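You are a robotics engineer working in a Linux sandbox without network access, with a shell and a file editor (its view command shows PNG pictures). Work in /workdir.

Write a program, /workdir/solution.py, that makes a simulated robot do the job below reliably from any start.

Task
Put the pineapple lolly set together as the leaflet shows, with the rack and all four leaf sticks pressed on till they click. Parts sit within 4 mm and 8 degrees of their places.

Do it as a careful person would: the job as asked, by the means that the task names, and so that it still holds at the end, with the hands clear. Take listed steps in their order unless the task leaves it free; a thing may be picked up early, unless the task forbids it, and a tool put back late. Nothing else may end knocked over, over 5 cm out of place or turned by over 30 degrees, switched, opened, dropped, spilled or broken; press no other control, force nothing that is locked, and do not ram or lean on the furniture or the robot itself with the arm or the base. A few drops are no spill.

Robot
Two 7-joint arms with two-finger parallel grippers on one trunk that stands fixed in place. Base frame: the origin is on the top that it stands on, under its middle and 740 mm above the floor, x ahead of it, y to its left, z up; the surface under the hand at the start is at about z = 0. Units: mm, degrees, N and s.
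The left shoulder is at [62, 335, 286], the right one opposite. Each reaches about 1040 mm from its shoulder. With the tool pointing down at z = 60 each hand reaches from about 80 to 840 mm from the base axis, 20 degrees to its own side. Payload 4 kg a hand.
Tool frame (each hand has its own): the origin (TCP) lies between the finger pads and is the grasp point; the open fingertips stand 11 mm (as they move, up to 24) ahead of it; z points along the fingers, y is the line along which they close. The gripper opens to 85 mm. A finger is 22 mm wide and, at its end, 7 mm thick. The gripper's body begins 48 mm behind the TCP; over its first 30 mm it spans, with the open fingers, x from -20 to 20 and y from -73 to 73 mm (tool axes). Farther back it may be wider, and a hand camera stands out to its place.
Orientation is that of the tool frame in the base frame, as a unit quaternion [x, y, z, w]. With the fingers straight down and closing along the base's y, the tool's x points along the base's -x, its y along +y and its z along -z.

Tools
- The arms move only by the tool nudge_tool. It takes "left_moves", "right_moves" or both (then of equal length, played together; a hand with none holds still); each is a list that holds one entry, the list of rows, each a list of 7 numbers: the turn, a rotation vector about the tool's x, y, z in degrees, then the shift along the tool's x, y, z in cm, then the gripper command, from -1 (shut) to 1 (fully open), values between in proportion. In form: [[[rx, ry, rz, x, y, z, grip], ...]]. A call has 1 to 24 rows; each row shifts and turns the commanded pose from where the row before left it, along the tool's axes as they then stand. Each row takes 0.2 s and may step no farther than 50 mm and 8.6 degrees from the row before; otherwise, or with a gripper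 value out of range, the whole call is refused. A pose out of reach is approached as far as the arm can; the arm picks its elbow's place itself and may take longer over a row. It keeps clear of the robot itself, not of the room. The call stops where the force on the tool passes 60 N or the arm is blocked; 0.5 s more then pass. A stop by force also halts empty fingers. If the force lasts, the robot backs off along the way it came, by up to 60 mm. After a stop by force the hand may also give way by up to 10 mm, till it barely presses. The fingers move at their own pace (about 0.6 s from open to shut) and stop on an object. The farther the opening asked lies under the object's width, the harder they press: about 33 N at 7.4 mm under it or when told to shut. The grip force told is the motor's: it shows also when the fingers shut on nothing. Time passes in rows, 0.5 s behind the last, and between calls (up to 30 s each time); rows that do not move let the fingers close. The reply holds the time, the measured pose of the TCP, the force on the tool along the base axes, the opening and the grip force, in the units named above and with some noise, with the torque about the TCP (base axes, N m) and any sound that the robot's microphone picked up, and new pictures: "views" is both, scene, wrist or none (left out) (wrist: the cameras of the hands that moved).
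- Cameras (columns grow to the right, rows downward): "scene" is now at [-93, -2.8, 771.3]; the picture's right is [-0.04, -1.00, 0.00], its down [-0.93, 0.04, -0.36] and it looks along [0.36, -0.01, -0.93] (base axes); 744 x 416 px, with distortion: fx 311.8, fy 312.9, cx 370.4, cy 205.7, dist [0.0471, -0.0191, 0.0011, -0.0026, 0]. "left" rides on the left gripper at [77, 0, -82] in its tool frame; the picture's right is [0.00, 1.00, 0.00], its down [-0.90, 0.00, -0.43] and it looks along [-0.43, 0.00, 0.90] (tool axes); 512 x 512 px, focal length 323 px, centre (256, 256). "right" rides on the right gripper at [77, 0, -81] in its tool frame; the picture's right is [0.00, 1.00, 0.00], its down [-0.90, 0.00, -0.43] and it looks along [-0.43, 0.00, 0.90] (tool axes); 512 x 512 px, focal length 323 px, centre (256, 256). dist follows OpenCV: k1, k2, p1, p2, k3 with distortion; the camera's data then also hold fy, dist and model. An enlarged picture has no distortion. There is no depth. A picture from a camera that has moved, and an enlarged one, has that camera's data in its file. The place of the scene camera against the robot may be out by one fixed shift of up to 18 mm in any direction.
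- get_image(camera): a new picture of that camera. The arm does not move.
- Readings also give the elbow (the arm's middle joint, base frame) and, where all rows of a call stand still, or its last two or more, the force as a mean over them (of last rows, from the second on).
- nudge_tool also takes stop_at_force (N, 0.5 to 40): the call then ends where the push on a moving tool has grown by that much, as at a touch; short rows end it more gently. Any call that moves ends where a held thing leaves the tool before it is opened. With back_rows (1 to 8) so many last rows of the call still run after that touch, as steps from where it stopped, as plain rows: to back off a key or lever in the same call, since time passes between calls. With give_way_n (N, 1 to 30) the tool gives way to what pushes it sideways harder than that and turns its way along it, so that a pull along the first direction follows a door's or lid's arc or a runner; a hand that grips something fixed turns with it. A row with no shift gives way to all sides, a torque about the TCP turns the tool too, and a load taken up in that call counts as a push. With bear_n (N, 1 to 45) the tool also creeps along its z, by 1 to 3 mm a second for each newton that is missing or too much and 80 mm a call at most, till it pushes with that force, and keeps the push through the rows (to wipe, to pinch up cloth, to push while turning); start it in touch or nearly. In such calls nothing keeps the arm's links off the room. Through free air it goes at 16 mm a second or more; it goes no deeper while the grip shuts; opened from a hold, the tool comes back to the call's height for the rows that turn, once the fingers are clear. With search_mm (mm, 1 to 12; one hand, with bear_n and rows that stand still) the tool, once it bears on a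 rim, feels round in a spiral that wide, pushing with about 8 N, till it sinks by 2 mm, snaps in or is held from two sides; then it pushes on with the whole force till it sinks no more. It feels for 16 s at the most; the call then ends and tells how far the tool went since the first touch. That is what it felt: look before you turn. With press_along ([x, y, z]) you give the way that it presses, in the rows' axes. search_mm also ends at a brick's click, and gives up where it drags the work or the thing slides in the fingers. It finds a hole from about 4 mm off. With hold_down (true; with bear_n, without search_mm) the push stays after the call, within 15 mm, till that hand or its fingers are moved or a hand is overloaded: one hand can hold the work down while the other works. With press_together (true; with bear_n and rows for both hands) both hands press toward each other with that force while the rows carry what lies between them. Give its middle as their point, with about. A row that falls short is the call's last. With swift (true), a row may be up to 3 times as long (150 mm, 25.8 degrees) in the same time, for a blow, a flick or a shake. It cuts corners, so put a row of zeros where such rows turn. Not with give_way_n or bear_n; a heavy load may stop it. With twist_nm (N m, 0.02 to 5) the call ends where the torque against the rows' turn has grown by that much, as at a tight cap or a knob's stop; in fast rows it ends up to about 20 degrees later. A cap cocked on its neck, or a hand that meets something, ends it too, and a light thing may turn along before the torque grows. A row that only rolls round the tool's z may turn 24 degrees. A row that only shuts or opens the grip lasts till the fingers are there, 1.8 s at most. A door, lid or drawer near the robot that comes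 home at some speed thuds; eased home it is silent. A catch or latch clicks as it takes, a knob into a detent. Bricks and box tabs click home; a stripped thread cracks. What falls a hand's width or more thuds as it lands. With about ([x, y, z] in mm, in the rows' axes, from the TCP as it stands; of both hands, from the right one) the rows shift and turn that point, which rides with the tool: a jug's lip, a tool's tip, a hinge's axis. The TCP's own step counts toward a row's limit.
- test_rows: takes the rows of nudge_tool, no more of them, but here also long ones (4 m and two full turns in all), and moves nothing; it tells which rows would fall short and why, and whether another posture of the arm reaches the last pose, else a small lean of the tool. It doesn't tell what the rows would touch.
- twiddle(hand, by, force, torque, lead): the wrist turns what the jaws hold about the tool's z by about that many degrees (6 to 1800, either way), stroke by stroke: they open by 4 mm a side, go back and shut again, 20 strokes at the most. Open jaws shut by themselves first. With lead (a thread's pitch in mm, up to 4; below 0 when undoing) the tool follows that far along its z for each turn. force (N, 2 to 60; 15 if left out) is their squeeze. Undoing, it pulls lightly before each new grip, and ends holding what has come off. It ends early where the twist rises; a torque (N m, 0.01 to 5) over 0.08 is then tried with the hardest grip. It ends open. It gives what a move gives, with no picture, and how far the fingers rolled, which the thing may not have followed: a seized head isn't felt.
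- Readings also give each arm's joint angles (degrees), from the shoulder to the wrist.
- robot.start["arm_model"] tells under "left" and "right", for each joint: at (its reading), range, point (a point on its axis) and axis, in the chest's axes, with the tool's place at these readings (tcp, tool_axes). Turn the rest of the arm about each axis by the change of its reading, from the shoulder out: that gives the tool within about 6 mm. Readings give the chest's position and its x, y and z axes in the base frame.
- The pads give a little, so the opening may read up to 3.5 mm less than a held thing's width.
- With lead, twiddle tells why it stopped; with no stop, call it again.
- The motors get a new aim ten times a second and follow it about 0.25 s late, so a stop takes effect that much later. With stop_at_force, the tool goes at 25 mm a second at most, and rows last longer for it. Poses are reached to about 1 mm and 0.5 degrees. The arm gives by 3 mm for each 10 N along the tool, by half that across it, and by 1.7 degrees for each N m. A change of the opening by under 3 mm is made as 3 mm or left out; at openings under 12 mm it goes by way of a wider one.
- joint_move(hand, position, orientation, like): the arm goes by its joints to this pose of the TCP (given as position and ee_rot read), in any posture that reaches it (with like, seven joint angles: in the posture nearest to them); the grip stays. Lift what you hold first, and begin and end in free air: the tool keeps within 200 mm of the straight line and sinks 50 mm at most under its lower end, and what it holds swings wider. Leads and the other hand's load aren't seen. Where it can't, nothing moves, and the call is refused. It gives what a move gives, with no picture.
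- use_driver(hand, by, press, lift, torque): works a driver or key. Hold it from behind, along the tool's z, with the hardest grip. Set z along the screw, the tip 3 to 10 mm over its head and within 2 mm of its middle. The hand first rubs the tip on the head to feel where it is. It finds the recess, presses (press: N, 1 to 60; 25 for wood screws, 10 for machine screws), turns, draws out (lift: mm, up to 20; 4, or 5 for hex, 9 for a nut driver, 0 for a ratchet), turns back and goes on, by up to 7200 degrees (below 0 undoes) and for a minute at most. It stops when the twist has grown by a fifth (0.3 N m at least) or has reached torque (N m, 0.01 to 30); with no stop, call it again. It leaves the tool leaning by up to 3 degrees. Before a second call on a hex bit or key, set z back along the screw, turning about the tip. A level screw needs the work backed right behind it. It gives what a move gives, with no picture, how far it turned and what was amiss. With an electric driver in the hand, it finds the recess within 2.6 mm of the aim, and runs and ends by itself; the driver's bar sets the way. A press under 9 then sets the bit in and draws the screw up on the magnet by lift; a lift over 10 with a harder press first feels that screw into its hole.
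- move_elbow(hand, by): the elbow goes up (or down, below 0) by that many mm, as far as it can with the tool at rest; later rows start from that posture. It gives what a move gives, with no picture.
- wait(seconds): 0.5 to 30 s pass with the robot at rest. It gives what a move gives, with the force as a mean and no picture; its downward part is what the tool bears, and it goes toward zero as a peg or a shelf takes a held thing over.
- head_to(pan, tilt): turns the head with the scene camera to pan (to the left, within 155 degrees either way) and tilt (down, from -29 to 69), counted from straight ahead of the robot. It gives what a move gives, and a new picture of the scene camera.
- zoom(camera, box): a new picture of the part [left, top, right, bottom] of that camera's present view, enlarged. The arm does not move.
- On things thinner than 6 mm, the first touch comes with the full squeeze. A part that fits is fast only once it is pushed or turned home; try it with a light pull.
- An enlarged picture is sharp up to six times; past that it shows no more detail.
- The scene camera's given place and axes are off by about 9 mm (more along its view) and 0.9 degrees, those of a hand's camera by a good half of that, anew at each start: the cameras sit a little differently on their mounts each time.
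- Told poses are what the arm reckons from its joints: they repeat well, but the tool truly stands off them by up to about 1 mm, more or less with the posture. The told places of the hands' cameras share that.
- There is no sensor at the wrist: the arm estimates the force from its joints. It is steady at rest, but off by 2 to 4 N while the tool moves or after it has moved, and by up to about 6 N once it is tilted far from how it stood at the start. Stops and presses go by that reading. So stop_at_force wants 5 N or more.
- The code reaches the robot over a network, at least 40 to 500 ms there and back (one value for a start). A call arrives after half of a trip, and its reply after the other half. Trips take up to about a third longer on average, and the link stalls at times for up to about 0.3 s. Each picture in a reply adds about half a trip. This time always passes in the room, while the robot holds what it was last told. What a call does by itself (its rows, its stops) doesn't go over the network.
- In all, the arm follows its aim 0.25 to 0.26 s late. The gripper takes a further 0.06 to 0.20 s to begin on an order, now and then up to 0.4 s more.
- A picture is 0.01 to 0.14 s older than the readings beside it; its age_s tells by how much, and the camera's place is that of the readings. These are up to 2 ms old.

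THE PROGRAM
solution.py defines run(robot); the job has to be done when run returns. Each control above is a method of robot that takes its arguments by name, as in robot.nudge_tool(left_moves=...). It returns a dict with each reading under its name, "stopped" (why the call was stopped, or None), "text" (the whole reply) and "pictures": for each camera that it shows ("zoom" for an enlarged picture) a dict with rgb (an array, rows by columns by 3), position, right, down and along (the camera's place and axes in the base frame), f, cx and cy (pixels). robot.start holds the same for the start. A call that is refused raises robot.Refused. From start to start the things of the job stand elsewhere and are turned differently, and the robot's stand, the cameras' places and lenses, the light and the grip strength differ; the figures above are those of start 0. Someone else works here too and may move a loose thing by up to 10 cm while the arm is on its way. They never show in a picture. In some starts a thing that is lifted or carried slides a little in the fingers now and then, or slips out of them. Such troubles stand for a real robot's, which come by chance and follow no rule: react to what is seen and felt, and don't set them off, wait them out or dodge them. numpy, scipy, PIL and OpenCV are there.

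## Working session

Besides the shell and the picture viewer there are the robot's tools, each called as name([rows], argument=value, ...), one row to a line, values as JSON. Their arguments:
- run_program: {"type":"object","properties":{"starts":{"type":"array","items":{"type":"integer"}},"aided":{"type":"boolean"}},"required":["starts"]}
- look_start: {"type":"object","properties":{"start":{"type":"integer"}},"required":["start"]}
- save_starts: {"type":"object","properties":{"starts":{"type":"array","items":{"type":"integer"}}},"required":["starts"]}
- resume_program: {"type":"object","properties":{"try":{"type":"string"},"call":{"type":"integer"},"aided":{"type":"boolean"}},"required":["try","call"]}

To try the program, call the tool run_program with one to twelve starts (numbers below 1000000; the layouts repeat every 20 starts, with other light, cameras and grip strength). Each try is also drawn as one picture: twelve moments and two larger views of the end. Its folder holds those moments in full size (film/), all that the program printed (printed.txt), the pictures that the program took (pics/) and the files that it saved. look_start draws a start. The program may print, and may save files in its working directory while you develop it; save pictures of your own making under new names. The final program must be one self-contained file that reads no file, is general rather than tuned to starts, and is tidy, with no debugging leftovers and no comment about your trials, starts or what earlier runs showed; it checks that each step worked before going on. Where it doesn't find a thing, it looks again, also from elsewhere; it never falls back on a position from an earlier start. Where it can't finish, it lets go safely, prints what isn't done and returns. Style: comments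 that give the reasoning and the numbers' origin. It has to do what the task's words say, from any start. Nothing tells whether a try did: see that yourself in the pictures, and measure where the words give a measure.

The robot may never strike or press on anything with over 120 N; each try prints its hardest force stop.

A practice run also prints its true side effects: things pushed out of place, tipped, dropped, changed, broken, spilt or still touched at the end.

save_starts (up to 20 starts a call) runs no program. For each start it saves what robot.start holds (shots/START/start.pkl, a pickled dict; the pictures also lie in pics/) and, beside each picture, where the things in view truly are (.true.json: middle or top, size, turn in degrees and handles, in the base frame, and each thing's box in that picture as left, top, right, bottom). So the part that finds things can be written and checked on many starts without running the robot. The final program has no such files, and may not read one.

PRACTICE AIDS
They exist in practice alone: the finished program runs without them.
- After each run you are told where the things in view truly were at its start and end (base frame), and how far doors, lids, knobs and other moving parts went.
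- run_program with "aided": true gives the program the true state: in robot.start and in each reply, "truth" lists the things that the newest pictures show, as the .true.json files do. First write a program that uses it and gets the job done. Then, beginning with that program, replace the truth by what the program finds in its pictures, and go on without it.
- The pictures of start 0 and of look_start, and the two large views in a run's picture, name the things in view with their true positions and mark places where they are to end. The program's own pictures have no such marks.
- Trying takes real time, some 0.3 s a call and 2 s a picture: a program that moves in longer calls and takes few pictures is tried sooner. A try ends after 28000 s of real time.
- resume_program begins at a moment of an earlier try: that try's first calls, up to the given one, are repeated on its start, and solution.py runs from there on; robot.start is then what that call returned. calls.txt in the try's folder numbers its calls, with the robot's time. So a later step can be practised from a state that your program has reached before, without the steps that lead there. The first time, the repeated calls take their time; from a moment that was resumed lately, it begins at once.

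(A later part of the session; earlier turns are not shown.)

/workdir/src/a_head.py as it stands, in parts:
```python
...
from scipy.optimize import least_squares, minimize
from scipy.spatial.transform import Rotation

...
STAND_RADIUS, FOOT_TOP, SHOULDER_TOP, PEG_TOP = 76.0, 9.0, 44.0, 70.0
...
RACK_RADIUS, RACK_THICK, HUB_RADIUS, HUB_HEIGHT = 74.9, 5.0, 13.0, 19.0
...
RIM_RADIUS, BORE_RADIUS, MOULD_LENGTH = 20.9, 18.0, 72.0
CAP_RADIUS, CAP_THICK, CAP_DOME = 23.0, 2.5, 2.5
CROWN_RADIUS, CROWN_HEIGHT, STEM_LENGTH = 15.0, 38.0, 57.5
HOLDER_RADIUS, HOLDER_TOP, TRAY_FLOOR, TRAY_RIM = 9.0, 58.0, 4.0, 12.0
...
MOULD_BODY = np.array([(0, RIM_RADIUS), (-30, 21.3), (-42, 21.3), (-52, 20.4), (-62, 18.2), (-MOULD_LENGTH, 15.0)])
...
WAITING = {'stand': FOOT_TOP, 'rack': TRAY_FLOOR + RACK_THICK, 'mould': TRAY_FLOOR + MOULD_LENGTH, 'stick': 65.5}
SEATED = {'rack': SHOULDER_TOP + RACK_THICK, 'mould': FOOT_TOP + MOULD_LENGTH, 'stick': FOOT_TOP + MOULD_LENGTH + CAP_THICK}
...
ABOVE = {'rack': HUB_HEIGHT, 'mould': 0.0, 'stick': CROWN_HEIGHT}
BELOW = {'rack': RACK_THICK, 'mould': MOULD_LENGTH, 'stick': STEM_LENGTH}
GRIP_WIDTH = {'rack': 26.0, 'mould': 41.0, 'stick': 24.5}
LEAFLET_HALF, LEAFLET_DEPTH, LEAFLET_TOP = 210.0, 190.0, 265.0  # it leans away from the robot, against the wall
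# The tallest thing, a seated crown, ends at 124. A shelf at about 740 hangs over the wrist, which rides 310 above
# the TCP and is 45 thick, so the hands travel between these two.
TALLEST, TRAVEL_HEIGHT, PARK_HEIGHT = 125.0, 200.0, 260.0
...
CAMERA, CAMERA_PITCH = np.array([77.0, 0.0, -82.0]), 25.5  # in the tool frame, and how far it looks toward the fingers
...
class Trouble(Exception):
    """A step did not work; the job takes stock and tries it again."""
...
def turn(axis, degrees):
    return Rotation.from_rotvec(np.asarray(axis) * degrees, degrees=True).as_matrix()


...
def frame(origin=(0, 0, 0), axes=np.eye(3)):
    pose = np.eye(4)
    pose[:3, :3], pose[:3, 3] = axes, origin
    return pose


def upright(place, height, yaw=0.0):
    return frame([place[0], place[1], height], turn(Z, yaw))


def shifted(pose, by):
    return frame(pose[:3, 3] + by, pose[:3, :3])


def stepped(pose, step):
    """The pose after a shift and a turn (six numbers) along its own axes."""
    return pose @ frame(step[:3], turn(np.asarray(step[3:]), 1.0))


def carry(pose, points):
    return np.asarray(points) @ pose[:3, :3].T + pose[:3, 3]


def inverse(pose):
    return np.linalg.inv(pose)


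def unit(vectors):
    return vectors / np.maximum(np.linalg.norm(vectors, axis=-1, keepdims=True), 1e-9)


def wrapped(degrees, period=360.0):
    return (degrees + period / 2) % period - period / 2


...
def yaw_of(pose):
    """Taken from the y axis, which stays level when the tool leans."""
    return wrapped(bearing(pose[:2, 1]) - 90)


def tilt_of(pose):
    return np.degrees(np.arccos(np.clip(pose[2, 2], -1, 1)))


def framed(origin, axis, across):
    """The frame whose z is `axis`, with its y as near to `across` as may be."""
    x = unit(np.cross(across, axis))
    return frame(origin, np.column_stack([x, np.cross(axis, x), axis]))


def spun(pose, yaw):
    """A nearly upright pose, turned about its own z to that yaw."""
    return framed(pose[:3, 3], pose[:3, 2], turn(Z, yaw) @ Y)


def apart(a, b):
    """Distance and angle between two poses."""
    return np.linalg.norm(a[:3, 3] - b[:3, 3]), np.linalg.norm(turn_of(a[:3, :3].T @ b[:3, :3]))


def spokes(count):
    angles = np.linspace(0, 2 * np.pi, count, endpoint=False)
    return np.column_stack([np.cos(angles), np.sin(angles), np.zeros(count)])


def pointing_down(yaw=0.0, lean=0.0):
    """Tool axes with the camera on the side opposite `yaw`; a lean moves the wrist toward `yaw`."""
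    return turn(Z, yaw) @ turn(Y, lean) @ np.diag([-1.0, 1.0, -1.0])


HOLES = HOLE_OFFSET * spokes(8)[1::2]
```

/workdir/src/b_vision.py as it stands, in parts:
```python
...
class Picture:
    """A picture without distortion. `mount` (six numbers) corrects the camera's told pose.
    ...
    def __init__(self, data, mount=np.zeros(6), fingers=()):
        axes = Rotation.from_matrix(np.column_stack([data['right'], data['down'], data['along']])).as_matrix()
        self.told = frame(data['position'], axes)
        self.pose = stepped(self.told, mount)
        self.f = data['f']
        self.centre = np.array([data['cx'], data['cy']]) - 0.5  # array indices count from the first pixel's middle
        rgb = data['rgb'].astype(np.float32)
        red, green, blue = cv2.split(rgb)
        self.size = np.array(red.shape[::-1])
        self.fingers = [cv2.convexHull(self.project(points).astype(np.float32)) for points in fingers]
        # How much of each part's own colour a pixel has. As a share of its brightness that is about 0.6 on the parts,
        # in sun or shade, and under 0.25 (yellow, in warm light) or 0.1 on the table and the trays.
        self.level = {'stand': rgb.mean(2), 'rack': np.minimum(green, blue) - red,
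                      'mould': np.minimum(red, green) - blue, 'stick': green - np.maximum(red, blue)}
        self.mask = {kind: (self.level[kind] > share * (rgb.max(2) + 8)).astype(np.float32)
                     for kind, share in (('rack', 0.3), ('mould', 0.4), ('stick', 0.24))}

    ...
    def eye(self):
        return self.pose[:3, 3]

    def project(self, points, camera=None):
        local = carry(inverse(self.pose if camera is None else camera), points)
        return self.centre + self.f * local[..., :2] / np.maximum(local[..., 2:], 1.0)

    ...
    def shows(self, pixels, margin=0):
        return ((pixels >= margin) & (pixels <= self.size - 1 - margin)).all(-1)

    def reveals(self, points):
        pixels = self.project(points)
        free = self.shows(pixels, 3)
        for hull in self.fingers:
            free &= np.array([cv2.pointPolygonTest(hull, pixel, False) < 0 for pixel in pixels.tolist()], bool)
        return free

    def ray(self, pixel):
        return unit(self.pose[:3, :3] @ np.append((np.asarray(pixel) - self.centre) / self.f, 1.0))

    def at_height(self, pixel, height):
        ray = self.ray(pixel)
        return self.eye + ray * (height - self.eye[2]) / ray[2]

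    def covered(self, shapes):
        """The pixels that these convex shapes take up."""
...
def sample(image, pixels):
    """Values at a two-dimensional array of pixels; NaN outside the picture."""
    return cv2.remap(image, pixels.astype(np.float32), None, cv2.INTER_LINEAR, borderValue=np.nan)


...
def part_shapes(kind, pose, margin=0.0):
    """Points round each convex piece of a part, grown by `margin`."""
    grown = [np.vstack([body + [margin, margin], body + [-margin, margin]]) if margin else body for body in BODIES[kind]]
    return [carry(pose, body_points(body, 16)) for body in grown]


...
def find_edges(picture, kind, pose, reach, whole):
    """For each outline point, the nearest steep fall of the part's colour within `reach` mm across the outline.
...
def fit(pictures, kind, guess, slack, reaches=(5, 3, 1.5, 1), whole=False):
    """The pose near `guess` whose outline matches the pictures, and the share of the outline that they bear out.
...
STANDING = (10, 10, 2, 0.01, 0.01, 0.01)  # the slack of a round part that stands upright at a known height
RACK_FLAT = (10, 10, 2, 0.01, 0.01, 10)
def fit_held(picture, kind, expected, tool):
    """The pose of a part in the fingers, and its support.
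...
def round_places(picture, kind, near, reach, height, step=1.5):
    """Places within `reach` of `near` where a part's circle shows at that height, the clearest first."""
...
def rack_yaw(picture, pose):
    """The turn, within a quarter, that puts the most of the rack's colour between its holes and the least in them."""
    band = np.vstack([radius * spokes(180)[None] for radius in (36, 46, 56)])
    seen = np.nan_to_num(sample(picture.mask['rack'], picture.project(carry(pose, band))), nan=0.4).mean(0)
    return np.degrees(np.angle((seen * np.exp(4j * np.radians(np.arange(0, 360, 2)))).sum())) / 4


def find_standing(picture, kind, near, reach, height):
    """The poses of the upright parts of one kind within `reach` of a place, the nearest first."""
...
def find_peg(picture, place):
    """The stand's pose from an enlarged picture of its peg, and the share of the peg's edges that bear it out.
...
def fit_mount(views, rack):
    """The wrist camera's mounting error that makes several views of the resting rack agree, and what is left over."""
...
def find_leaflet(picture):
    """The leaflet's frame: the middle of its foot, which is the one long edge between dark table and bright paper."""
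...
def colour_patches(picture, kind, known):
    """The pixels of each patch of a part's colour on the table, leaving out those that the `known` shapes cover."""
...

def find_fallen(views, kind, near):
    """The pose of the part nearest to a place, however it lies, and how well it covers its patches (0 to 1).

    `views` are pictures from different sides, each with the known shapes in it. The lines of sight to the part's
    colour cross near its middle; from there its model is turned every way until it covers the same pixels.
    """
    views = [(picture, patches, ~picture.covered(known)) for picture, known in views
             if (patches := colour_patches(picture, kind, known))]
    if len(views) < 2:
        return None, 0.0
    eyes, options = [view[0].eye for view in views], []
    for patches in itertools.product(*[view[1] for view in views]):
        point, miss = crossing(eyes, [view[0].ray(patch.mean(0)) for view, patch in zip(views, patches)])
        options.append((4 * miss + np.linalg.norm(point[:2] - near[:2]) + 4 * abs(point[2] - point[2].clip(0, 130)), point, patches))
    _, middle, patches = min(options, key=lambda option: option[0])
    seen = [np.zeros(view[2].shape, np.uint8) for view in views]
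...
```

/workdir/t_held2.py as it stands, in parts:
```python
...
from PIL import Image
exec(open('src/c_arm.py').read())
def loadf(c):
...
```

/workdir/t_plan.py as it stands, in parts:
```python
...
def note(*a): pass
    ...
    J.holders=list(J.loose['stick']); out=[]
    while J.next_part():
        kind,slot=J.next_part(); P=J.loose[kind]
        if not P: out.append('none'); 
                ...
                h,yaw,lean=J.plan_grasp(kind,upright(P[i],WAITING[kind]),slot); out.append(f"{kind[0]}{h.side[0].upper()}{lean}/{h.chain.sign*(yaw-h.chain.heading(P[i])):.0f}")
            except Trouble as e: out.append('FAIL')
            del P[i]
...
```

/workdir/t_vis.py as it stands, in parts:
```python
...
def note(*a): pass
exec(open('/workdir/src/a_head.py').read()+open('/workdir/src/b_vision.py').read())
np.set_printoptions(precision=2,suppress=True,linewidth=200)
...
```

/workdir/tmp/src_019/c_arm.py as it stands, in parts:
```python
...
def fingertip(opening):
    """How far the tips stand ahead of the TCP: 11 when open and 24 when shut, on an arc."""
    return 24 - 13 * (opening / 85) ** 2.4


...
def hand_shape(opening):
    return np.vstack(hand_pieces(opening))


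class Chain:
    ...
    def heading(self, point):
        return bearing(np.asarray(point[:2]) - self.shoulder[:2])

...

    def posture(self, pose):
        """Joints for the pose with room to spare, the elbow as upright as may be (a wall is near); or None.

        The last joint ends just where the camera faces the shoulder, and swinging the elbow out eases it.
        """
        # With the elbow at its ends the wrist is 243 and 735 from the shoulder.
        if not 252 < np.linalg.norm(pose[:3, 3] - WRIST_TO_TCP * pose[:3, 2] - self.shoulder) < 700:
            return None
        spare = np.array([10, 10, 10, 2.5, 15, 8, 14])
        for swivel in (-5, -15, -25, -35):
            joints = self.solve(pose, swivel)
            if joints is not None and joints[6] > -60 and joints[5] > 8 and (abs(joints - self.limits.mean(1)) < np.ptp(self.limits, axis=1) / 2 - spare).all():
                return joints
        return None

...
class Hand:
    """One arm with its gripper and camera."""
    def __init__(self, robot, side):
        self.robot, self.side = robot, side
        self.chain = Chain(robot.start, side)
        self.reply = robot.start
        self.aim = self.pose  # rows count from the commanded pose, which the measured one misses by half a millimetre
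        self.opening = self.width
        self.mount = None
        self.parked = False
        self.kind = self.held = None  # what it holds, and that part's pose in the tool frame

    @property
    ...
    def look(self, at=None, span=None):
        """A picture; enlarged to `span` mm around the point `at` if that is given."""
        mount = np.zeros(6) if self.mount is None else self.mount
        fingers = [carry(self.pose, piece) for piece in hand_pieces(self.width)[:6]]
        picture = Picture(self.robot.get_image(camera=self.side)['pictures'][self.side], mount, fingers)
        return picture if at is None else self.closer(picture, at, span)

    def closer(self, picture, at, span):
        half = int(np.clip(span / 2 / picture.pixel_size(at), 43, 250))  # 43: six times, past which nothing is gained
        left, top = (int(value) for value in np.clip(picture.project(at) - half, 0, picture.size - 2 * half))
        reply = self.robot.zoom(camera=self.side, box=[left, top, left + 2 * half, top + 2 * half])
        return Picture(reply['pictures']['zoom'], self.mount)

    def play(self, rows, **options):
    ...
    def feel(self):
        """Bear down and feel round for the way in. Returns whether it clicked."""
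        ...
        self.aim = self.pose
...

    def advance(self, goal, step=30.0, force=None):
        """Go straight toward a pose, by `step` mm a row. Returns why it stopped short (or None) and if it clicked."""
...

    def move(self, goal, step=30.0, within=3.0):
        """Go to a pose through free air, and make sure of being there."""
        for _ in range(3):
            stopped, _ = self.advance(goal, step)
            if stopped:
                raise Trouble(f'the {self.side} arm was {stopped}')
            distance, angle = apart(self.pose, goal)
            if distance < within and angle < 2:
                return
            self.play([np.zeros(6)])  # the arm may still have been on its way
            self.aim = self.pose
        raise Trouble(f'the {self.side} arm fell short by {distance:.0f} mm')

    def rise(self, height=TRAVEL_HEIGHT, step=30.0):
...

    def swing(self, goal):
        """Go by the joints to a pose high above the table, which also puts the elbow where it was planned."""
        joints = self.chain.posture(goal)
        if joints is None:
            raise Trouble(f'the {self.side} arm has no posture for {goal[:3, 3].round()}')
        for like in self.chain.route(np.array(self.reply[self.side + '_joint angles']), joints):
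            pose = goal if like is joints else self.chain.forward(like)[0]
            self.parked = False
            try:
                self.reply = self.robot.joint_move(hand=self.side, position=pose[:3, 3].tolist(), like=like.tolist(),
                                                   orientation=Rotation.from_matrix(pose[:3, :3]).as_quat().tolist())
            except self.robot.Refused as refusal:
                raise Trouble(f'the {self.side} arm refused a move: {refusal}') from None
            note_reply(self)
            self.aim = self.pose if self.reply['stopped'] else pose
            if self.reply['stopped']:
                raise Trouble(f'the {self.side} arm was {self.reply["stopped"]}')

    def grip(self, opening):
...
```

```bash
cd /workdir && python3 - <<'E'
p='src/b_vision.py'; s=open(p).read()
s=s.replace("""        self.fingers = [cv2.convexHull(self.project(points).astype(np.float32)) for points in fingers]
""","""        self.free = ~self.covered(fingers)
""")
a=s.index("    def reveals("); b=s.index("    def ray(")
s=s[:a]+'''    def reveals(self, points):
        pixels = self.project(points)
        columns, rows = pixels.round().clip(0, self.size - 1).astype(int).T
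        return self.shows(pixels, 3) & self.free[rows, columns]

'''+s[b:]
s=s.replace("views = [(picture, patches, ~picture.covered(known)) for picture, known in views\n","views = [(picture, patches, picture.free & ~picture.covered(known)) for picture in pictures\n")
s=s.replace("def find_fallen(views, kind, near):","def find_fallen(pictures, kind, near, known):")
s=s.replace("""    `views` are pictures from different sides, each with the known shapes in it. The lines of sight to the part's
    colour cross near its middle; from there its model is turned every way until it covers the same pixels.""","""    The pictures are from different sides. The lines of sight to the part's colour cross near its middle; from there
    its model is turned every way until it covers the same pixels. What the `known` shapes cover does not count.""")
open(p,'w').write(s)

p='src/c_arm.py'; s=open(p).read()
s=s.replace("def posture(self, pose):","def posture(self, pose, least_roll=-60):")
s=s.replace('''        The last joint ends just where the camera faces the shoulder, and swinging the elbow out eases it.
''','''        The last joint ends just where the camera faces the shoulder, and swinging the elbow out eases it. It is kept
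        over `least_roll`, so that a straight move between two such postures does not turn it through that end.
''')
s=s.replace("""            if joints is not None and joints[6] > -60 and joints[5] > 8 and (abs(joints - self.limits.mean(1)) < np.ptp(self.limits, axis=1) / 2 - spare).all():
                return joints""","""            if (joints is not None and joints[6] > least_roll and joints[5] > 8
                    and (abs(joints - self.limits.mean(1)) < np.ptp(self.limits, axis=1) / 2 - spare).all()):
                return joints""")
s=s.replace("""        self.kind = self.held = None  # what it holds, and that part's pose in the tool frame
""","""        # What it holds, that part's pose in the tool frame, the reading of the jaws on it, and where it came from.
        self.kind = self.held = self.held_width = self.source = None
""")
s=s.replace('''    def move(self, goal, step=30.0, within=3.0):
        """Go to a pose through free air, and make sure of being there."""
        for _ in range(3):
            stopped, _ = self.advance(goal, step)
''','''    def move(self, goal, step=30.0, within=3.0, force=None):
        """Go to a pose through free air, and make sure of being there."""
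        for _ in range(3):
            stopped, _ = self.advance(goal, step, force)
''')
s=s.replace("""        joints = self.chain.posture(goal)
""","""        joints = self.chain.posture(goal, least_roll=-180)
""")
s+='''
    def holds(self):
        return self.kind is not None and abs(self.width - self.held_width) < 5

    def check_hold(self):
        if not self.holds():
            raise Trouble(f'the {self.kind} has left the fingers')

    def close_on(self, kind, part, pose, width):
        """Go gently to the pose and shut the jaws on a part that is `width` wide there."""
        stopped, _ = self.advance(pose, 5, force=7)
        if stopped and apart(self.pose, pose)[0] > 3.5:
            raise Trouble(f'the fingers met something on their way to the {kind}')
        self.grip(0)
        if abs(self.width - width) > 4.5:
            raise Trouble(f'the {kind} is not in the fingers (they read {self.width:.0f} mm)')
        self.kind, self.held, self.held_width, self.source = kind, inverse(self.pose) @ part, self.width, part[:2, 3]

    def let_go(self):
        self.kind = None
        self.grip(min(max(self.width, 20) + 13, 85))
'''
open(p,'w').write(s)
E
cat > src/d_job.py <<'E'


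# ---------------------------------------------------------------- the job

OPEN = {'rack': 50.0, 'mould': 60.0, 'stick': 48.0}  # the jaws as they come down round a part
# Leans of the tool against a part's axis, the best first. Near the shoulders only a leaning tool reaches; a stick is
# taken with the camera leant out, so that it sees the stem past the cap.
LEANS = {'rack': (0, 10, 20, 28), 'mould': (0, 15, 25, 33, 40), 'stick': (-20, -28, -12, 0, 10, 20, 28)}
HOVER = {'rack': PEG_TOP - SHOULDER_TOP + 9, 'mould': MOULD_LENGTH + 9, 'stick': STEM_LENGTH + 7}  # over its seat, still clear
# A part that lies is taken from the side, well below its rim or cap, which stays free for the other hand:
# heights along its axis, its width there, and leans toward its top (the cap is in the way of those).
SIDE_GRASP = {'mould': ((-40, -48, -33), 42.0, (0, -15, 15, -30, 30)), 'stick': ((-27, -36), 7.4, (0, -15, -30))}
COMES_AFTER = {'mould': None, 'stick': 'mould'}  # what a hole has before it gets that part
GUARD = 10  # a stop by force for moves close to things, well over the 4 N that the force reading wanders by


def grasp(kind, part, lean):
    """The tool's pose that takes a part from its top: jaws along the part's y axis, leaning about it."""
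    tip = fingertip(GRIP_WIDTH[kind]) * np.cos(np.radians(lean)) + 11 * abs(np.sin(np.radians(lean)))
    # The tips stop 2 short of the rack's disc or the cap's dome, and 20 below a mould's rim, which is 11 over the rack.
    height = tip + {'rack': 2.0, 'mould': -20.0, 'stick': CAP_DOME + 1.5}[kind]
    return part @ frame(height * Z, pointing_down(0, lean))


def before_grasp(kind, part, lean, gap=12.0):
    """The grasp drawn back along the part's axis, until the fingertips are about `gap` short of its top."""
    pose = grasp(kind, part, lean)
    return shifted(pose, (ABOVE[kind] + 20 + gap - (inverse(part) @ pose)[2, 3]) * part[:3, 2])


def side_grasp(kind, part, height, lean, flip):
    """The tool's pose that takes a lying part from above, with level jaws and the tips 7 past its axis."""
    axis = part[:3, 2]
    across = unit(np.cross(Z, axis))
    along = turn(across, lean) @ np.cross(across, axis)
    return framed(carry(part, height * Z) + (7 - fingertip(SIDE_GRASP[kind][1])) * along, along, flip * across)


def view_pose(point, axes, distance, row=0.0):
    """The tool's pose with these axes that has `point` at that distance from the camera, `row` degrees above its axis."""
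    pitch = np.radians(CAMERA_PITCH - row)
    return frame(point - axes @ (CAMERA + distance * np.array([-np.sin(pitch), 0, np.cos(pitch)])), axes)


class Job:
    def __init__(self, robot):
        self.robot = robot
        self.hands = [Hand(robot, 'left'), Hand(robot, 'right')]
        self.stand = self.leaflet = None
        self.peg_seen = False
        self.head_shift = np.zeros(3)  # what the head camera's places need to agree with the wrist camera's
        self.loose = {'rack': [], 'mould': [], 'stick': []}
        self.holders = []
        self.rack_on = False
        self.slots = [None] * 4  # what each hole has got last: None, 'mould' or 'stick'
        self.troubles = 0  # since a part last went into its place

    # ---- room to move

    def slot_place(self, slot):
        return carry(self.stand, HOLES[slot])[:2]

    def from_stand(self, place):
        return np.linalg.norm(place[:2] - self.stand[:2, 3])

    def obstacles(self, but=None):
        """Everything on the table as upright cylinders (x, y, radius, top), except the parts at `but`."""
        things = [(*self.stand[:2, 3], STAND_RADIUS, SEATED['rack'] if self.rack_on else FOOT_TOP)]
        things += [(*place, HOLDER_RADIUS, HOLDER_TOP) for place in self.holders]
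        parts = [(kind, place, WAITING[kind]) for kind, places in self.loose.items() for place in places]
        parts += [(kind, self.slot_place(slot), SEATED[kind]) for slot, kind in enumerate(self.slots) if kind]
        parts.append(('hub', self.stand[:2, 3], PEG_TOP))
        for kind, place, height in parts:
            if but is None or np.linalg.norm(place - but[:2]) > 15:
                shapes = {'rack': [(RACK_RADIUS, 0), (HUB_RADIUS, HUB_HEIGHT)], 'mould': [(RIM_RADIUS, 0)],
                          'stick': [(CAP_RADIUS, CAP_DOME), (CROWN_RADIUS, CROWN_HEIGHT)], 'hub': [(HUB_RADIUS, 0)]}[kind]
                things += [(*place, radius, height + top) for radius, top in shapes]
        # The robot's own mast and the columns that carry its shoulders.
        things += [(0, 0, 60, 900)] + [(*hand.chain.points[0, :2], 50, 330) for hand in self.hands]
        return np.array(things)

    def clearance(self, points, but=None):
        """The least distance of these points from the things, the leaflet, the wall behind it and the wall on the right."""
        things = self.obstacles(but)
        beside = np.linalg.norm(points[:, None, :2] - things[:, :2], axis=2) - things[:, 2]
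        gap = np.maximum(beside, points[:, 2:] - things[:, 3]).min()
        local = carry(inverse(self.leaflet), points)
        sheet = np.maximum(local @ unit(np.array([-LEAFLET_TOP, 0, LEAFLET_DEPTH])) - 10, abs(local[:, 1]) - LEAFLET_HALF - 15)
        return min(gap, sheet.min(), LEAFLET_DEPTH - 15 - local[:, 0].max(), points[:, 1].min() - RIGHT_WALL)

    def yaws(self, hand, place, offsets=(45, 60, 30, 75, 90, 18, 105, 120, 135, 150, 165)):
        """Tool yaws at a place, as offsets from the arm's own heading; unless given, the easiest for the wrist first."""
        return [hand.chain.heading(place) + hand.chain.sign * offset for offset in offsets]

    def hands_for(self, place):
        """The empty hands, the one on that side first. Once a camera is calibrated, a hand without that is left out."""
        ready = [hand for hand in self.hands if hand.mount is not None] or self.hands
        return sorted((hand for hand in ready if not hand.kind), key=lambda hand: -hand.chain.sign * (place[1] - self.stand[1, 3]))

    def other(self, hand):
        return self.hands[1 - self.hands.index(hand)]

    def park(self, hand):
        """Out of the other hand's way and the head's view. The right hand stays near its shoulder's line: a wall is close."""
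        if hand.parked:
            return
        middle = 0.0 if self.stand is None else self.stand[1, 3]
        side = max(middle + 390, 400) if hand.side == 'left' else np.clip(middle - 380, -400, -325)
        hand.rise()
        hand.swing(frame([360, side, PARK_HEIGHT], pointing_down(self.yaws(hand, [360, side])[0])))
        hand.parked = True

    def park_both(self):
        for hand in sorted(self.hands, key=lambda hand: hand.pose[2, 3]):
            self.park(hand)

    # ---- finding things

    def known_shapes(self, kind, margin):
        """What has a part's colour without being a loose part: the leaflet's drawings, and parts seated or held."""
        sheet = [[share * LEAFLET_DEPTH, side * (LEAFLET_HALF + 15), share * LEAFLET_TOP]
                 for share in np.linspace(0.01, 1, 12) for side in np.linspace(-1, 1, 13)]
        poses = [hand.pose @ hand.held for hand in self.hands if hand.kind == kind]
        if kind == 'rack':
            poses += [upright(self.stand[:2, 3], SEATED[kind])] * self.rack_on
        else:
            poses += [upright(self.slot_place(slot), SEATED[kind]) for slot, last in enumerate(self.slots) if last in (kind, 'stick')]
        return [carry(self.leaflet, sheet)] + [shape for pose in poses for shape in part_shapes(kind, pose, margin)]

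    def places_in(self, picture, kind, height, margin):
        patches = colour_patches(picture, kind, self.known_shapes(kind, margin))
        return [picture.at_height(patch.mean(0), height)[:2] for patch in patches]

    def survey(self):
        """With the arms aside, find the stand, the leaflet and the loose parts with the head camera."""
        self.park_both()
        pan, tilt = ((8, 63), (8, 63), (-6, 58), (22, 58))[self.troubles % 4]
        wide = Picture(self.robot.head_to(pan=pan, tilt=tilt)['pictures']['scene'])
        middle = wide.project(TABLE_MIDDLE)
        half = wide.size * 0.29  # some 1200 by 650 of the table, which is nearly all of it
        box = [int(value) for value in (*(middle - half).clip(0), *np.minimum(middle + half, wide.size))]
        picture = Picture(self.robot.zoom(camera='scene', box=box)['pictures']['zoom'])
        picture.pose = shifted(picture.pose, self.head_shift)
        self.leaflet = find_leaflet(picture)
        kind = 'rack' if self.rack_on else 'stand'
        near, reach = (self.stand[:2, 3], 130) if self.peg_seen else (TABLE_MIDDLE, 330)
        places = round_places(picture, kind, near, reach, SEATED.get(kind, FOOT_TOP), step=2.5)
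        if places and (self.stand is None or self.from_stand(places[0]) > 20):
            self.stand = upright(places[0], FOOT_TOP, 0 if self.stand is None else yaw_of(self.stand))
        if self.stand is None or self.leaflet is None:
            raise Trouble('the stand and the leaflet are not both in sight')
        for kind, height in (('rack', WAITING['rack']), ('mould', WAITING['mould'] - 30), ('stick', WAITING['stick'] + 8)):
            # The head camera is too far off to tell parts on the set from those seated in it.
            self.loose[kind] = [place for place in self.places_in(picture, kind, height, 18)
                                if not self.rack_on or self.from_stand(place) > STAND_RADIUS + 5]
        self.holders = self.holders or list(self.loose['stick'])
        note('survey', self.stand, self.leaflet, self.loose)

    def go_to_see(self, hand, point, distance, row=12.0, lean=0.0, offset=45.0):
        """Bring the camera over a point, with the hand above everything on the table. Returns whether it could."""
        for extra in (0, 40, 80):
            for yaw in self.yaws(hand, point, offset + np.array([0, 20, -20, 40])):
                pose = view_pose(point, pointing_down(yaw, lean), distance + extra, row)
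                pose[2, 3] = max(pose[2, 3], TALLEST + 40)
                if self.clearance(carry(pose, hand_shape(85))) > 15 and hand.chain.posture(pose) is not None:
                    self.park(self.other(hand))
                    hand.rise(min(pose[2, 3], TRAVEL_HEIGHT))
                    hand.swing(pose)
                    return True
        return False

    def look_round(self, point):
        """Wrist pictures of a point from two or three sides."""
        for hand in self.hands_for(point):
            hand.grip(85)
            pictures = [hand.look() for offset in (25, 90, 155) if self.go_to_see(hand, point, 225, 3, offset=offset)]
            if len(pictures) > 1:
                return pictures
        raise Trouble(f'no hand can look round {point[:2].round()}')

    def search(self, kind):
        """Go over the table with the wrist cameras for a part that is hidden from the head."""
        middle = self.stand[1, 3]
        for x, y in ((400, 0), (150, 0), (400, -220), (170, -220), (300, -430), (400, 220), (170, 220), (300, 430)):
            point = np.array([x, max(middle + y, RIGHT_WALL + 110), 25.0])
            hand = next((hand for hand in self.hands_for(point) if self.go_to_see(hand, point, 290, 8)), None)
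            if hand and (places := self.places_in(hand.look(), kind, 25.0, 8)):
                self.loose[kind] = places
                return
        raise Trouble(f'no loose {kind} is to be found')

    def calibrate(self, hand, place, height):
        """Find how the wrist camera sits on its mount, from views of the rack with the hand turned, raised and leant."""
        views, rack = [], None
        for offset, distance, row, lean in ((35, 240, 8, 0), (35, 310, 8, 0), (100, 250, 12, 0), (165, 260, 8, 0), (45, 250, 12, 22)):
            if not self.go_to_see(hand, np.append(place, height), distance, row, lean, offset):
                continue
            picture = hand.look()
            places = round_places(picture, 'rack', place, 50 if views else 130, height)
            if not places:
                raise Trouble('the rack is not where it was seen')
            yaw = rack_yaw(picture, upright(places[0], height))
            if views:
                yaw = yaw_of(rack) + wrapped(yaw - yaw_of(rack), 90)
            pose, support = fit([picture], 'rack', upright(places[0], height, yaw), (10, 10, 15, 2, 2, 10), reaches=(8, 6, 4, 2, 1))
            note('calibrate', pose, support)
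            if support > 0.4:
                views.append((picture, find_edges(picture, 'rack', pose, 1.0, False)))
                rack = upright(pose[:2, 3], height, yaw_of(pose))
                place = rack[:2, 3]
        if len(views) < 4:
            raise Trouble('too few clear views of the rack')
        mount, rack, left_over = fit_mount(views, rack)
        note('mount', hand.side, mount, rack, left_over)
        if left_over > 1.2:  # pixels
            raise Trouble('the rack did not keep still between the views')
        hand.mount = mount
        return rack

    def see_stand(self, hand, picture, reach):
        """Bring the bare stand's pose up to date: the foot tells where it is, and the peg how it is turned."""
        for place in [self.stand[:2, 3], *round_places(picture, 'stand', self.stand[:2, 3], reach, FOOT_TOP)]:
            foot, support = fit([picture], 'stand', upright(place, FOOT_TOP), STANDING)
            if support < 0.3:
                continue
            pose, support = find_peg(hand.closer(picture, np.append(foot[:2, 3], 57), 50), foot[:2, 3])
            note('peg', pose, support)
            if support > 0.55:
                self.stand, self.peg_seen = pose, True
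                return
        raise Trouble('the stand and its peg are not to be made out')

    def see_set(self, pictures):
        """Bring the stand's pose up to date from the rack on it. Returns the rack as it was measured."""
        pose, support = fit(pictures, 'rack', shifted(self.stand, (SEATED['rack'] - FOOT_TOP) * Z), RACK_FLAT)
        note('set', pose, support)
        if support < 0.5 or self.from_stand(pose[:2, 3]) > 4:
            found = find_standing(pictures[0], 'rack', self.stand[:2, 3], 110, SEATED['rack'])
            if not found and support < 0.2:
                raise Trouble('the set is not where it was')
            pose = found[0] if found else pose
        self.stand = upright(pose[:2, 3], FOOT_TOP, yaw_of(self.stand) + wrapped(yaw_of(pose) - yaw_of(self.stand), 90))
        return pose

    def inspect(self):
        """Look the set over from several sides. Whatever is on it without sitting right counts as loose from then on."""
        pictures = self.look_round(np.append(self.stand[:2, 3], SEATED['mould']))
        rack = self.see_set(pictures)
        for slot, kind in enumerate(self.slots):
            if kind is None:
                continue
            seat = upright(self.slot_place(slot), SEATED[kind] + rack[2, 3] - SEATED['rack'])
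            top = carry(seat, 19.5 * spokes(40))  # on the rim or the cap; a stick that lies there may hide a rim
            filled = np.nanmean([sample(np.maximum(picture.mask[kind], picture.mask['stick']), picture.project(top)[None])
                                 for picture in pictures])
            pose, support = fit(pictures, kind, seat, (6, 6, 5, 0.01, 0.01, 0.01), reaches=(7, 5, 3, 1.5, 1))
            off = pose[:3, 3] - seat[:3, 3]
            note('inspect', kind, off, filled, support)
            # The play in a hole is under 2 mm and the task allows 4.
            if filled < 0.4 or kind == 'stick' and (support < 0.25 or np.linalg.norm(off[:2]) > 3.2 or off[2] > 3.2):
                self.slots[slot] = COMES_AFTER[kind]
        for kind in ('mould', 'stick'):
            strays = [place for picture in pictures for place in self.places_in(picture, kind, 65.0, 6)]
            for place in strays:  # seen from two sides at least, and new
                if (self.from_stand(place) < STAND_RADIUS + 45 and sum(np.linalg.norm(place - each) < 45 for each in strays) > 1
                        and all(np.linalg.norm(place - each) > 45 for each in self.loose[kind])):
                    self.loose[kind].append(place)
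        note('inspected', self.slots, self.loose)

    # ---- taking a part

    def seat(self, kind, slot):
        return np.append(self.stand[:2, 3] if kind == 'rack' else self.slot_place(slot), SEATED[kind])

    def carry_height(self, kind):
        """The height of a part's origin that takes its lower end over what stands on the table."""
        return BELOW[kind] + (TALLEST if 'stick' in self.slots else WAITING['stick'] + CROWN_HEIGHT) + 15

    def look_pose(self, kind, held, target):
        """Where the hand waits with its part above the other things, and its camera sees the seat past that part."""
        pose = shifted(target @ inverse(held), (self.carry_height(kind) - target[2, 3]) * Z)
        # The held part fills the picture from its lower end down; what is to be seen lies some degrees above that.
        point, radius, beyond = {'rack': (np.append(self.stand[:2, 3], PEG_TOP), RACK_RADIUS, 6),
                                 'mould': (np.append(self.stand[:2, 3], SEATED['rack']), MOULD_BODY[-1, 1], 13),
                                 'stick': (target[:3, 3], 0, 9)}[kind]
        end = carry(held, -BELOW[kind] * Z) + radius * X - CAMERA
        row = min(CAMERA_PITCH + np.degrees(np.arctan2(end[0], end[2])) + beyond, 31)
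        near, far = (view_pose(point, pose[:3, :3], distance, row)[:3, 3] for distance in (0, 1))
        return frame(near + (far - near) * (pose[2, 3] - near[2]) / (far - near)[2], pose[:3, :3])

    def plan_place(self, hand, kind, held, slot):
        """The part's pose in its seat, turned so that the arm reaches it and the fingers find room; or None."""
        seat, shape = self.seat(kind, slot), hand_shape(GRIP_WIDTH[kind] + 12)
        yaws = [yaw - yaw_of(inverse(held)) for yaw in self.yaws(hand, seat)]
        if kind == 'rack':
            yaws = [yaw + wrapped(yaw_of(self.stand) - yaw, 90) for yaw in yaws]
        for room in (5, 1):
            for yaw in yaws:
                target = frame(seat, turn(Z, yaw))
                poses = [target @ inverse(held), self.look_pose(kind, held, target)]
                load = carry(poses[1] @ held, {'rack': RACK_RADIUS}.get(kind, CAP_RADIUS) * spokes(12) - BELOW[kind] * Z)
                if (self.clearance(carry(poses[0], shape), but=seat) > room
                        and self.clearance(np.vstack([carry(poses[1], shape), load])) > room
                        and all(hand.chain.posture(pose) is not None for pose in poses)):
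                    return target
        return None

    def plan_grasp(self, kind, part, slot):
        """Hand, yaw and lean for taking a nearly upright part: the first that reaches both it and its seat; or None."""
        shape, place = hand_shape(OPEN[kind]), part[:2, 3]
        for room, hand, lean in itertools.product((10, 3), self.hands_for(place), LEANS[kind]):
            for yaw in self.yaws(hand, place):
                pose = grasp(kind, spun(part, yaw), lean)
                if (self.clearance(carry(pose, shape), but=place) > room
                        and all(hand.chain.posture(shifted(pose, up * Z)) is not None for up in (0, 100))):
                    held = inverse(pose) @ (part if kind == 'rack' else spun(part, yaw))
                    if self.plan_place(hand, kind, held, slot) is not None:
                        return hand, yaw, lean
                    if kind != 'rack':  # a round part goes in at any yaw, so another one will do no better
                        break
        return None

    def come_over(self, hand, pose):
        """Swing to high over a grasp."""
        above = shifted(pose, max(80, TALLEST + 40 - pose[2, 3]) * Z)
        if apart(hand.pose, above)[0] > 40 or apart(hand.pose, above)[1] > 30:
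            self.park(self.other(hand))
            hand.rise(above[2, 3])
            hand.swing(above)

    def take_upright(self, kind, part, slot, see):
        """Take a part from its top. `see` finds it again in a picture near its last pose, as it may have been moved."""
        plan = self.plan_grasp(kind, part, slot)
        if plan is None:
            raise Trouble(f'no hand can take the {kind} at {part[:2, 3].round()}')
        hand, yaw, lean = plan
        self.come_over(hand, grasp(kind, spun(part, yaw), lean))
        hand.opening = OPEN[kind]
        hand.move(before_grasp(kind, spun(part, yaw), lean, gap=55))
        for _ in range(3):
            hand.move(before_grasp(kind, spun(part, yaw), lean), step=5, force=GUARD)
            earlier, part = part, see(hand.look(), part)
            if part is None:
                raise Trouble(f'the {kind} is no longer where it was seen')
            if apart(earlier, part)[0] < 3:
                break
        hand.close_on(kind, part if kind == 'rack' else spun(part, yaw), grasp(kind, spun(part, yaw), lean), GRIP_WIDTH[kind])
        return hand

    def take_lying(self, kind, part):
        """Take a fallen mould or stick from the side, and lift it clear."""
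        heights, width, leans = SIDE_GRASP[kind]
        shape, place, plans = hand_shape(width + 16), part[:2, 3], []
        floor = min(points[:, 2].min() for points in part_shapes(kind, part))
        for hand, lean, height, flip in itertools.product(self.hands_for(place), leans, heights, (1, -1)):
            pose = side_grasp(kind, part, height, lean, flip)
            points = carry(pose, shape)
            room = self.clearance(points, but=place)
            if (room > -4 and points[:, 2].min() > floor + 1.5
                    and all(hand.chain.posture(shifted(pose, up * Z), -180) is not None for up in (0, TRAVEL_HEIGHT - pose[2, 3]))):
                plans.append((-min(room, 8), len(plans), hand, pose))
        if not plans:
            raise Trouble(f'no hand can take the {kind} that lies at {place.round()}')
        _, _, hand, pose = sorted(plans)[2 * max(self.troubles - 1, 0) % len(plans)]  # after a miss, another way
        self.come_over(hand, pose)
        hand.opening = width + 16
        hand.move(shifted(pose, 55 * Z))
        hand.close_on(kind, part, pose, width)
        # The jaws have put the part's axis in their middle plane.
        hand.held = framed(hand.held[:3, 3] * [1, 0, 1], unit(hand.held[:3, 2] * [1, 0, 1]), Y)
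        hand.rise(step=15)
        hand.check_hold()
        return hand

    def plan_hand_over(self, giver, slot):
        """Both tools lean outward, with the part between them and its top toward the taker.

        Returns the giver's pose, and the spin of the part and the lean with which the other hand takes it.
        """
        kind, taker = giver.kind, self.other(giver)
        middle, sign = np.clip(self.stand[1, 3], -30, 100), giver.chain.sign
        for lean in LEANS[kind]:
            if self.plan_place(taker, kind, inverse(grasp(kind, np.eye(4), lean)), slot) is None:
                continue
            for x, outward, tilt in itertools.product((330, 270, 390), (90, 65, 115), (45, 30, 60)):
                way = turn(Z, sign * outward) @ X
                part = framed([x, middle, 230.0], turn(np.cross(way, Z), tilt) @ Z, np.cross(way, Z))
                part = max((part @ frame(axes=turn(Z, spin)) for spin in (0, 180)),
                           key=lambda pose: -(pose @ inverse(giver.held))[2, 2])
                given = part @ inverse(giver.held)
                giving = carry(given, hand_shape(giver.width + 13))
                if self.clearance(giving) < 15 or giver.chain.posture(given, -180) is None:
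                    continue
                for spin in (90, -90, 60, -60, 120, -120, 30, -30, 150, -150, 0, 180):
                    taken = part @ frame(axes=turn(Z, spin))
                    poses = [grasp(kind, taken, lean), before_grasp(kind, taken, lean, gap=70)]
                    taking = np.vstack([carry(pose, hand_shape(OPEN[kind])) for pose in poses])
                    if (all(taker.chain.posture(pose) is not None for pose in poses) and self.clearance(taking) > 15
                            and cKDTree(giving).query(taking, distance_upper_bound=12)[0].min() > 11):
                        return given, spin, lean
        raise Trouble(f'the hands find no way to pass the {kind}')

    def hand_over(self, giver, slot):
        """Pass a part that is held from the side to the other hand, which takes it from its top as usual."""
        kind, taker = giver.kind, self.other(giver)
        given, spin, lean = self.plan_hand_over(giver, slot)
        self.park(taker)
        taker.grip(OPEN[kind])
        giver.swing(given)
        part = given @ giver.held
        part = max((part @ frame(axes=turn(Z, spin + half)) for half in (0,)), key=lambda pose: 0)
        taker.swing(before_grasp(kind, part, lean, gap=70))
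        taker.move(before_grasp(kind, part, lean), step=5, force=GUARD)
        giver.grip(0)
        giver.check_hold()
        seen, support = fit([taker.look()], kind, part, (3, 3, 2, 2, 2, 0.01), whole=True)
        note('held', kind, inverse(part) @ seen, seen, support)
        part = seen if support > 0.3 else part
        taker.close_on(kind, part, grasp(kind, part, lean), GRIP_WIDTH[kind])
        taker.source = giver.source
        giver.let_go()
        giver.move(stepped(giver.aim, [0, 0, -70, 0, 0, 0]), step=15)
        self.park(giver)
        taker.swing(shifted(self.look_pose(kind, taker.held, self.place_for(taker, slot)), 20 * Z))
        return taker

    def fetch(self, kind, slot):
        """Pick up a loose part so that it can go in upright. Returns the hand that has it."""
        places = self.loose[kind]
        # Whatever lies on the set goes first; else they are taken from left to right, like the holes.
        index = max(range(len(places)), key=lambda i: (self.from_stand(places[i]) < STAND_RADIUS + 20, places[i][1]))
        near = places[index]

        def standing(picture, part, reach=25):
            return next(iter(find_standing(picture, kind, part[:2, 3], reach, WAITING[kind])), None)

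        def leaning(picture, part):
            pose, support = fit([picture], kind, part, (3, 3, 1, 1, 1, 3 if kind == 'rack' else 0.01), reaches=(4, 2.5, 1.5, 1))
            note('standing', kind, pose, support)
            return pose if support > 0.25 else None

        part = upright(near, WAITING[kind])
        plan = self.from_stand(near) > STAND_RADIUS + 20 and self.plan_grasp(kind, part, slot)
        if plan:  # a first look from high up, as the head's places are out by up to 30
            self.come_over(plan[0], grasp(kind, spun(part, plan[1]), plan[2]))
            part = standing(plan[0].look(), part, reach=45)
        see = standing
        if not plan or part is None:
            pictures = self.look_round(np.append(near, 40))
            others = [pose for pose in find_standing(pictures[0], kind, near, 150, WAITING[kind])
                      if np.linalg.norm(pose[:2, 3] - near) > 45]
            known = self.known_shapes(kind, 4) + [shape for pose in others for shape in part_shapes(kind, pose, 4)]
            part, cover = find_fallen(pictures, kind, near, known)
            if cover < 0.5 or np.linalg.norm(part[:2, 3] - near) > 95:
                raise Trouble(f'the {kind} is not where it was seen')
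            see = leaning
        places[index] = part[:2, 3]
        if kind == 'stick' and see is standing and self.holders:
            self.holders[np.argmin([np.linalg.norm(place - part[:2, 3]) for place in self.holders])] = part[:2, 3]
        upright_enough = kind == 'rack' or tilt_of(part) < 42
        hand = self.take_upright(kind, part, slot, see) if upright_enough else self.take_lying(kind, part)
        del places[index]
        return hand

    def put_back(self, hand):
        """Lower the held part to where it came from until it rests on something, and let go."""
        self.park(self.other(hand))
        part = hand.pose @ hand.held
        over = upright(hand.source, self.carry_height(hand.kind), yaw_of(part)) @ inverse(hand.held)
        if tilt_of(inverse(hand.held) @ frame(axes=pointing_down())) > 55:  # held from the side
            over = frame([*hand.source, TRAVEL_HEIGHT], pointing_down(self.yaws(hand, hand.source)[0]))
        hand.rise()
        hand.move(over, within=15)
        hand.advance(shifted(over, (15 - over[2, 3]) * Z), 4, force=6)
        hand.let_go()
        hand.rise()

    # ---- putting it in

    def place_for(self, hand, slot):
        target = self.plan_place(hand, hand.kind, hand.held, slot)
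        if target is None:
            raise Trouble(f'the {hand.side} hand does not reach the seat of the {hand.kind}')
        return target

    def see_held(self, hand, picture):
        """Bring the part's pose in the fingers up to date."""
        hand.check_hold()
        pose, support = fit_held(picture, hand.kind, hand.pose @ hand.held, hand.pose)
        note('held', hand.kind, inverse(hand.pose @ hand.held) @ pose, pose, support)
        if support < 0.25:
            raise Trouble(f'the {hand.kind} is not to be made out in the fingers')
        hand.held = inverse(hand.pose) @ pose

    def see_seat(self, hand, slot, picture, target, close):
        """The part's pose in its seat, brought up to date from this picture."""
        if hand.kind == 'rack' and close:  # the peg is hidden, but the foot shows through the holes
            foot, support = fit([picture], 'stand', self.stand, STANDING, reaches=(3, 1.5, 1))
            note('seat', foot, support)
            if support < 0.12:
                raise Trouble('the stand is not where it was')
            return upright(foot[:2, 3], SEATED['rack'], yaw_of(target))
        if hand.kind == 'rack':
            self.see_stand(hand, picture, 110)
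            return upright(self.stand[:2, 3], SEATED['rack'], yaw_of(target) + wrapped(yaw_of(self.stand) - yaw_of(target), 90))
        self.see_set([picture])
        place = self.slot_place(slot)
        if hand.kind == 'stick':  # the mould has a millimetre of play in its hole
            mould, support = fit([picture], 'mould', upright(place, SEATED['mould']), STANDING, reaches=(3, 1.5, 1))
            note('standing', 'mould', mould, support)
            if support < 0.25:
                raise Trouble('the mould for the stick is not open to view')
            place = mould[:2, 3]
        return upright(place, SEATED[hand.kind], yaw_of(target))

    def line_up(self, hand, slot):
        """Bring the held part just over its seat. Returns the part's pose once it is home."""
        kind = hand.kind
        hand.move(shifted(hand.aim, max(self.carry_height(kind) - (hand.pose @ hand.held)[2, 3], 0) * Z), step=20)
        hand.check_hold()
        target = self.place_for(hand, slot)
        self.park(self.other(hand))
        hand.move(self.look_pose(kind, hand.held, target))
        picture = hand.look()
        self.see_held(hand, picture)
        target = self.see_seat(hand, slot, picture, target, close=False)
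        hand.move(shifted(target, (self.carry_height(kind) - target[2, 3]) * Z) @ inverse(hand.held))
        for _ in range(4):
            hand.move(shifted(target, HOVER[kind] * Z) @ inverse(hand.held), step=5, force=GUARD)
            picture = hand.look()
            self.see_held(hand, picture)
            target = self.see_seat(hand, slot, picture, target, close=True)
            distance, angle = apart(hand.pose @ hand.held, shifted(target, HOVER[kind] * Z))
            note('hover', distance, angle)
            if distance < 3 and angle < 3:  # the arm does no better than a millimetre, and the chamfers take the rest
                return target
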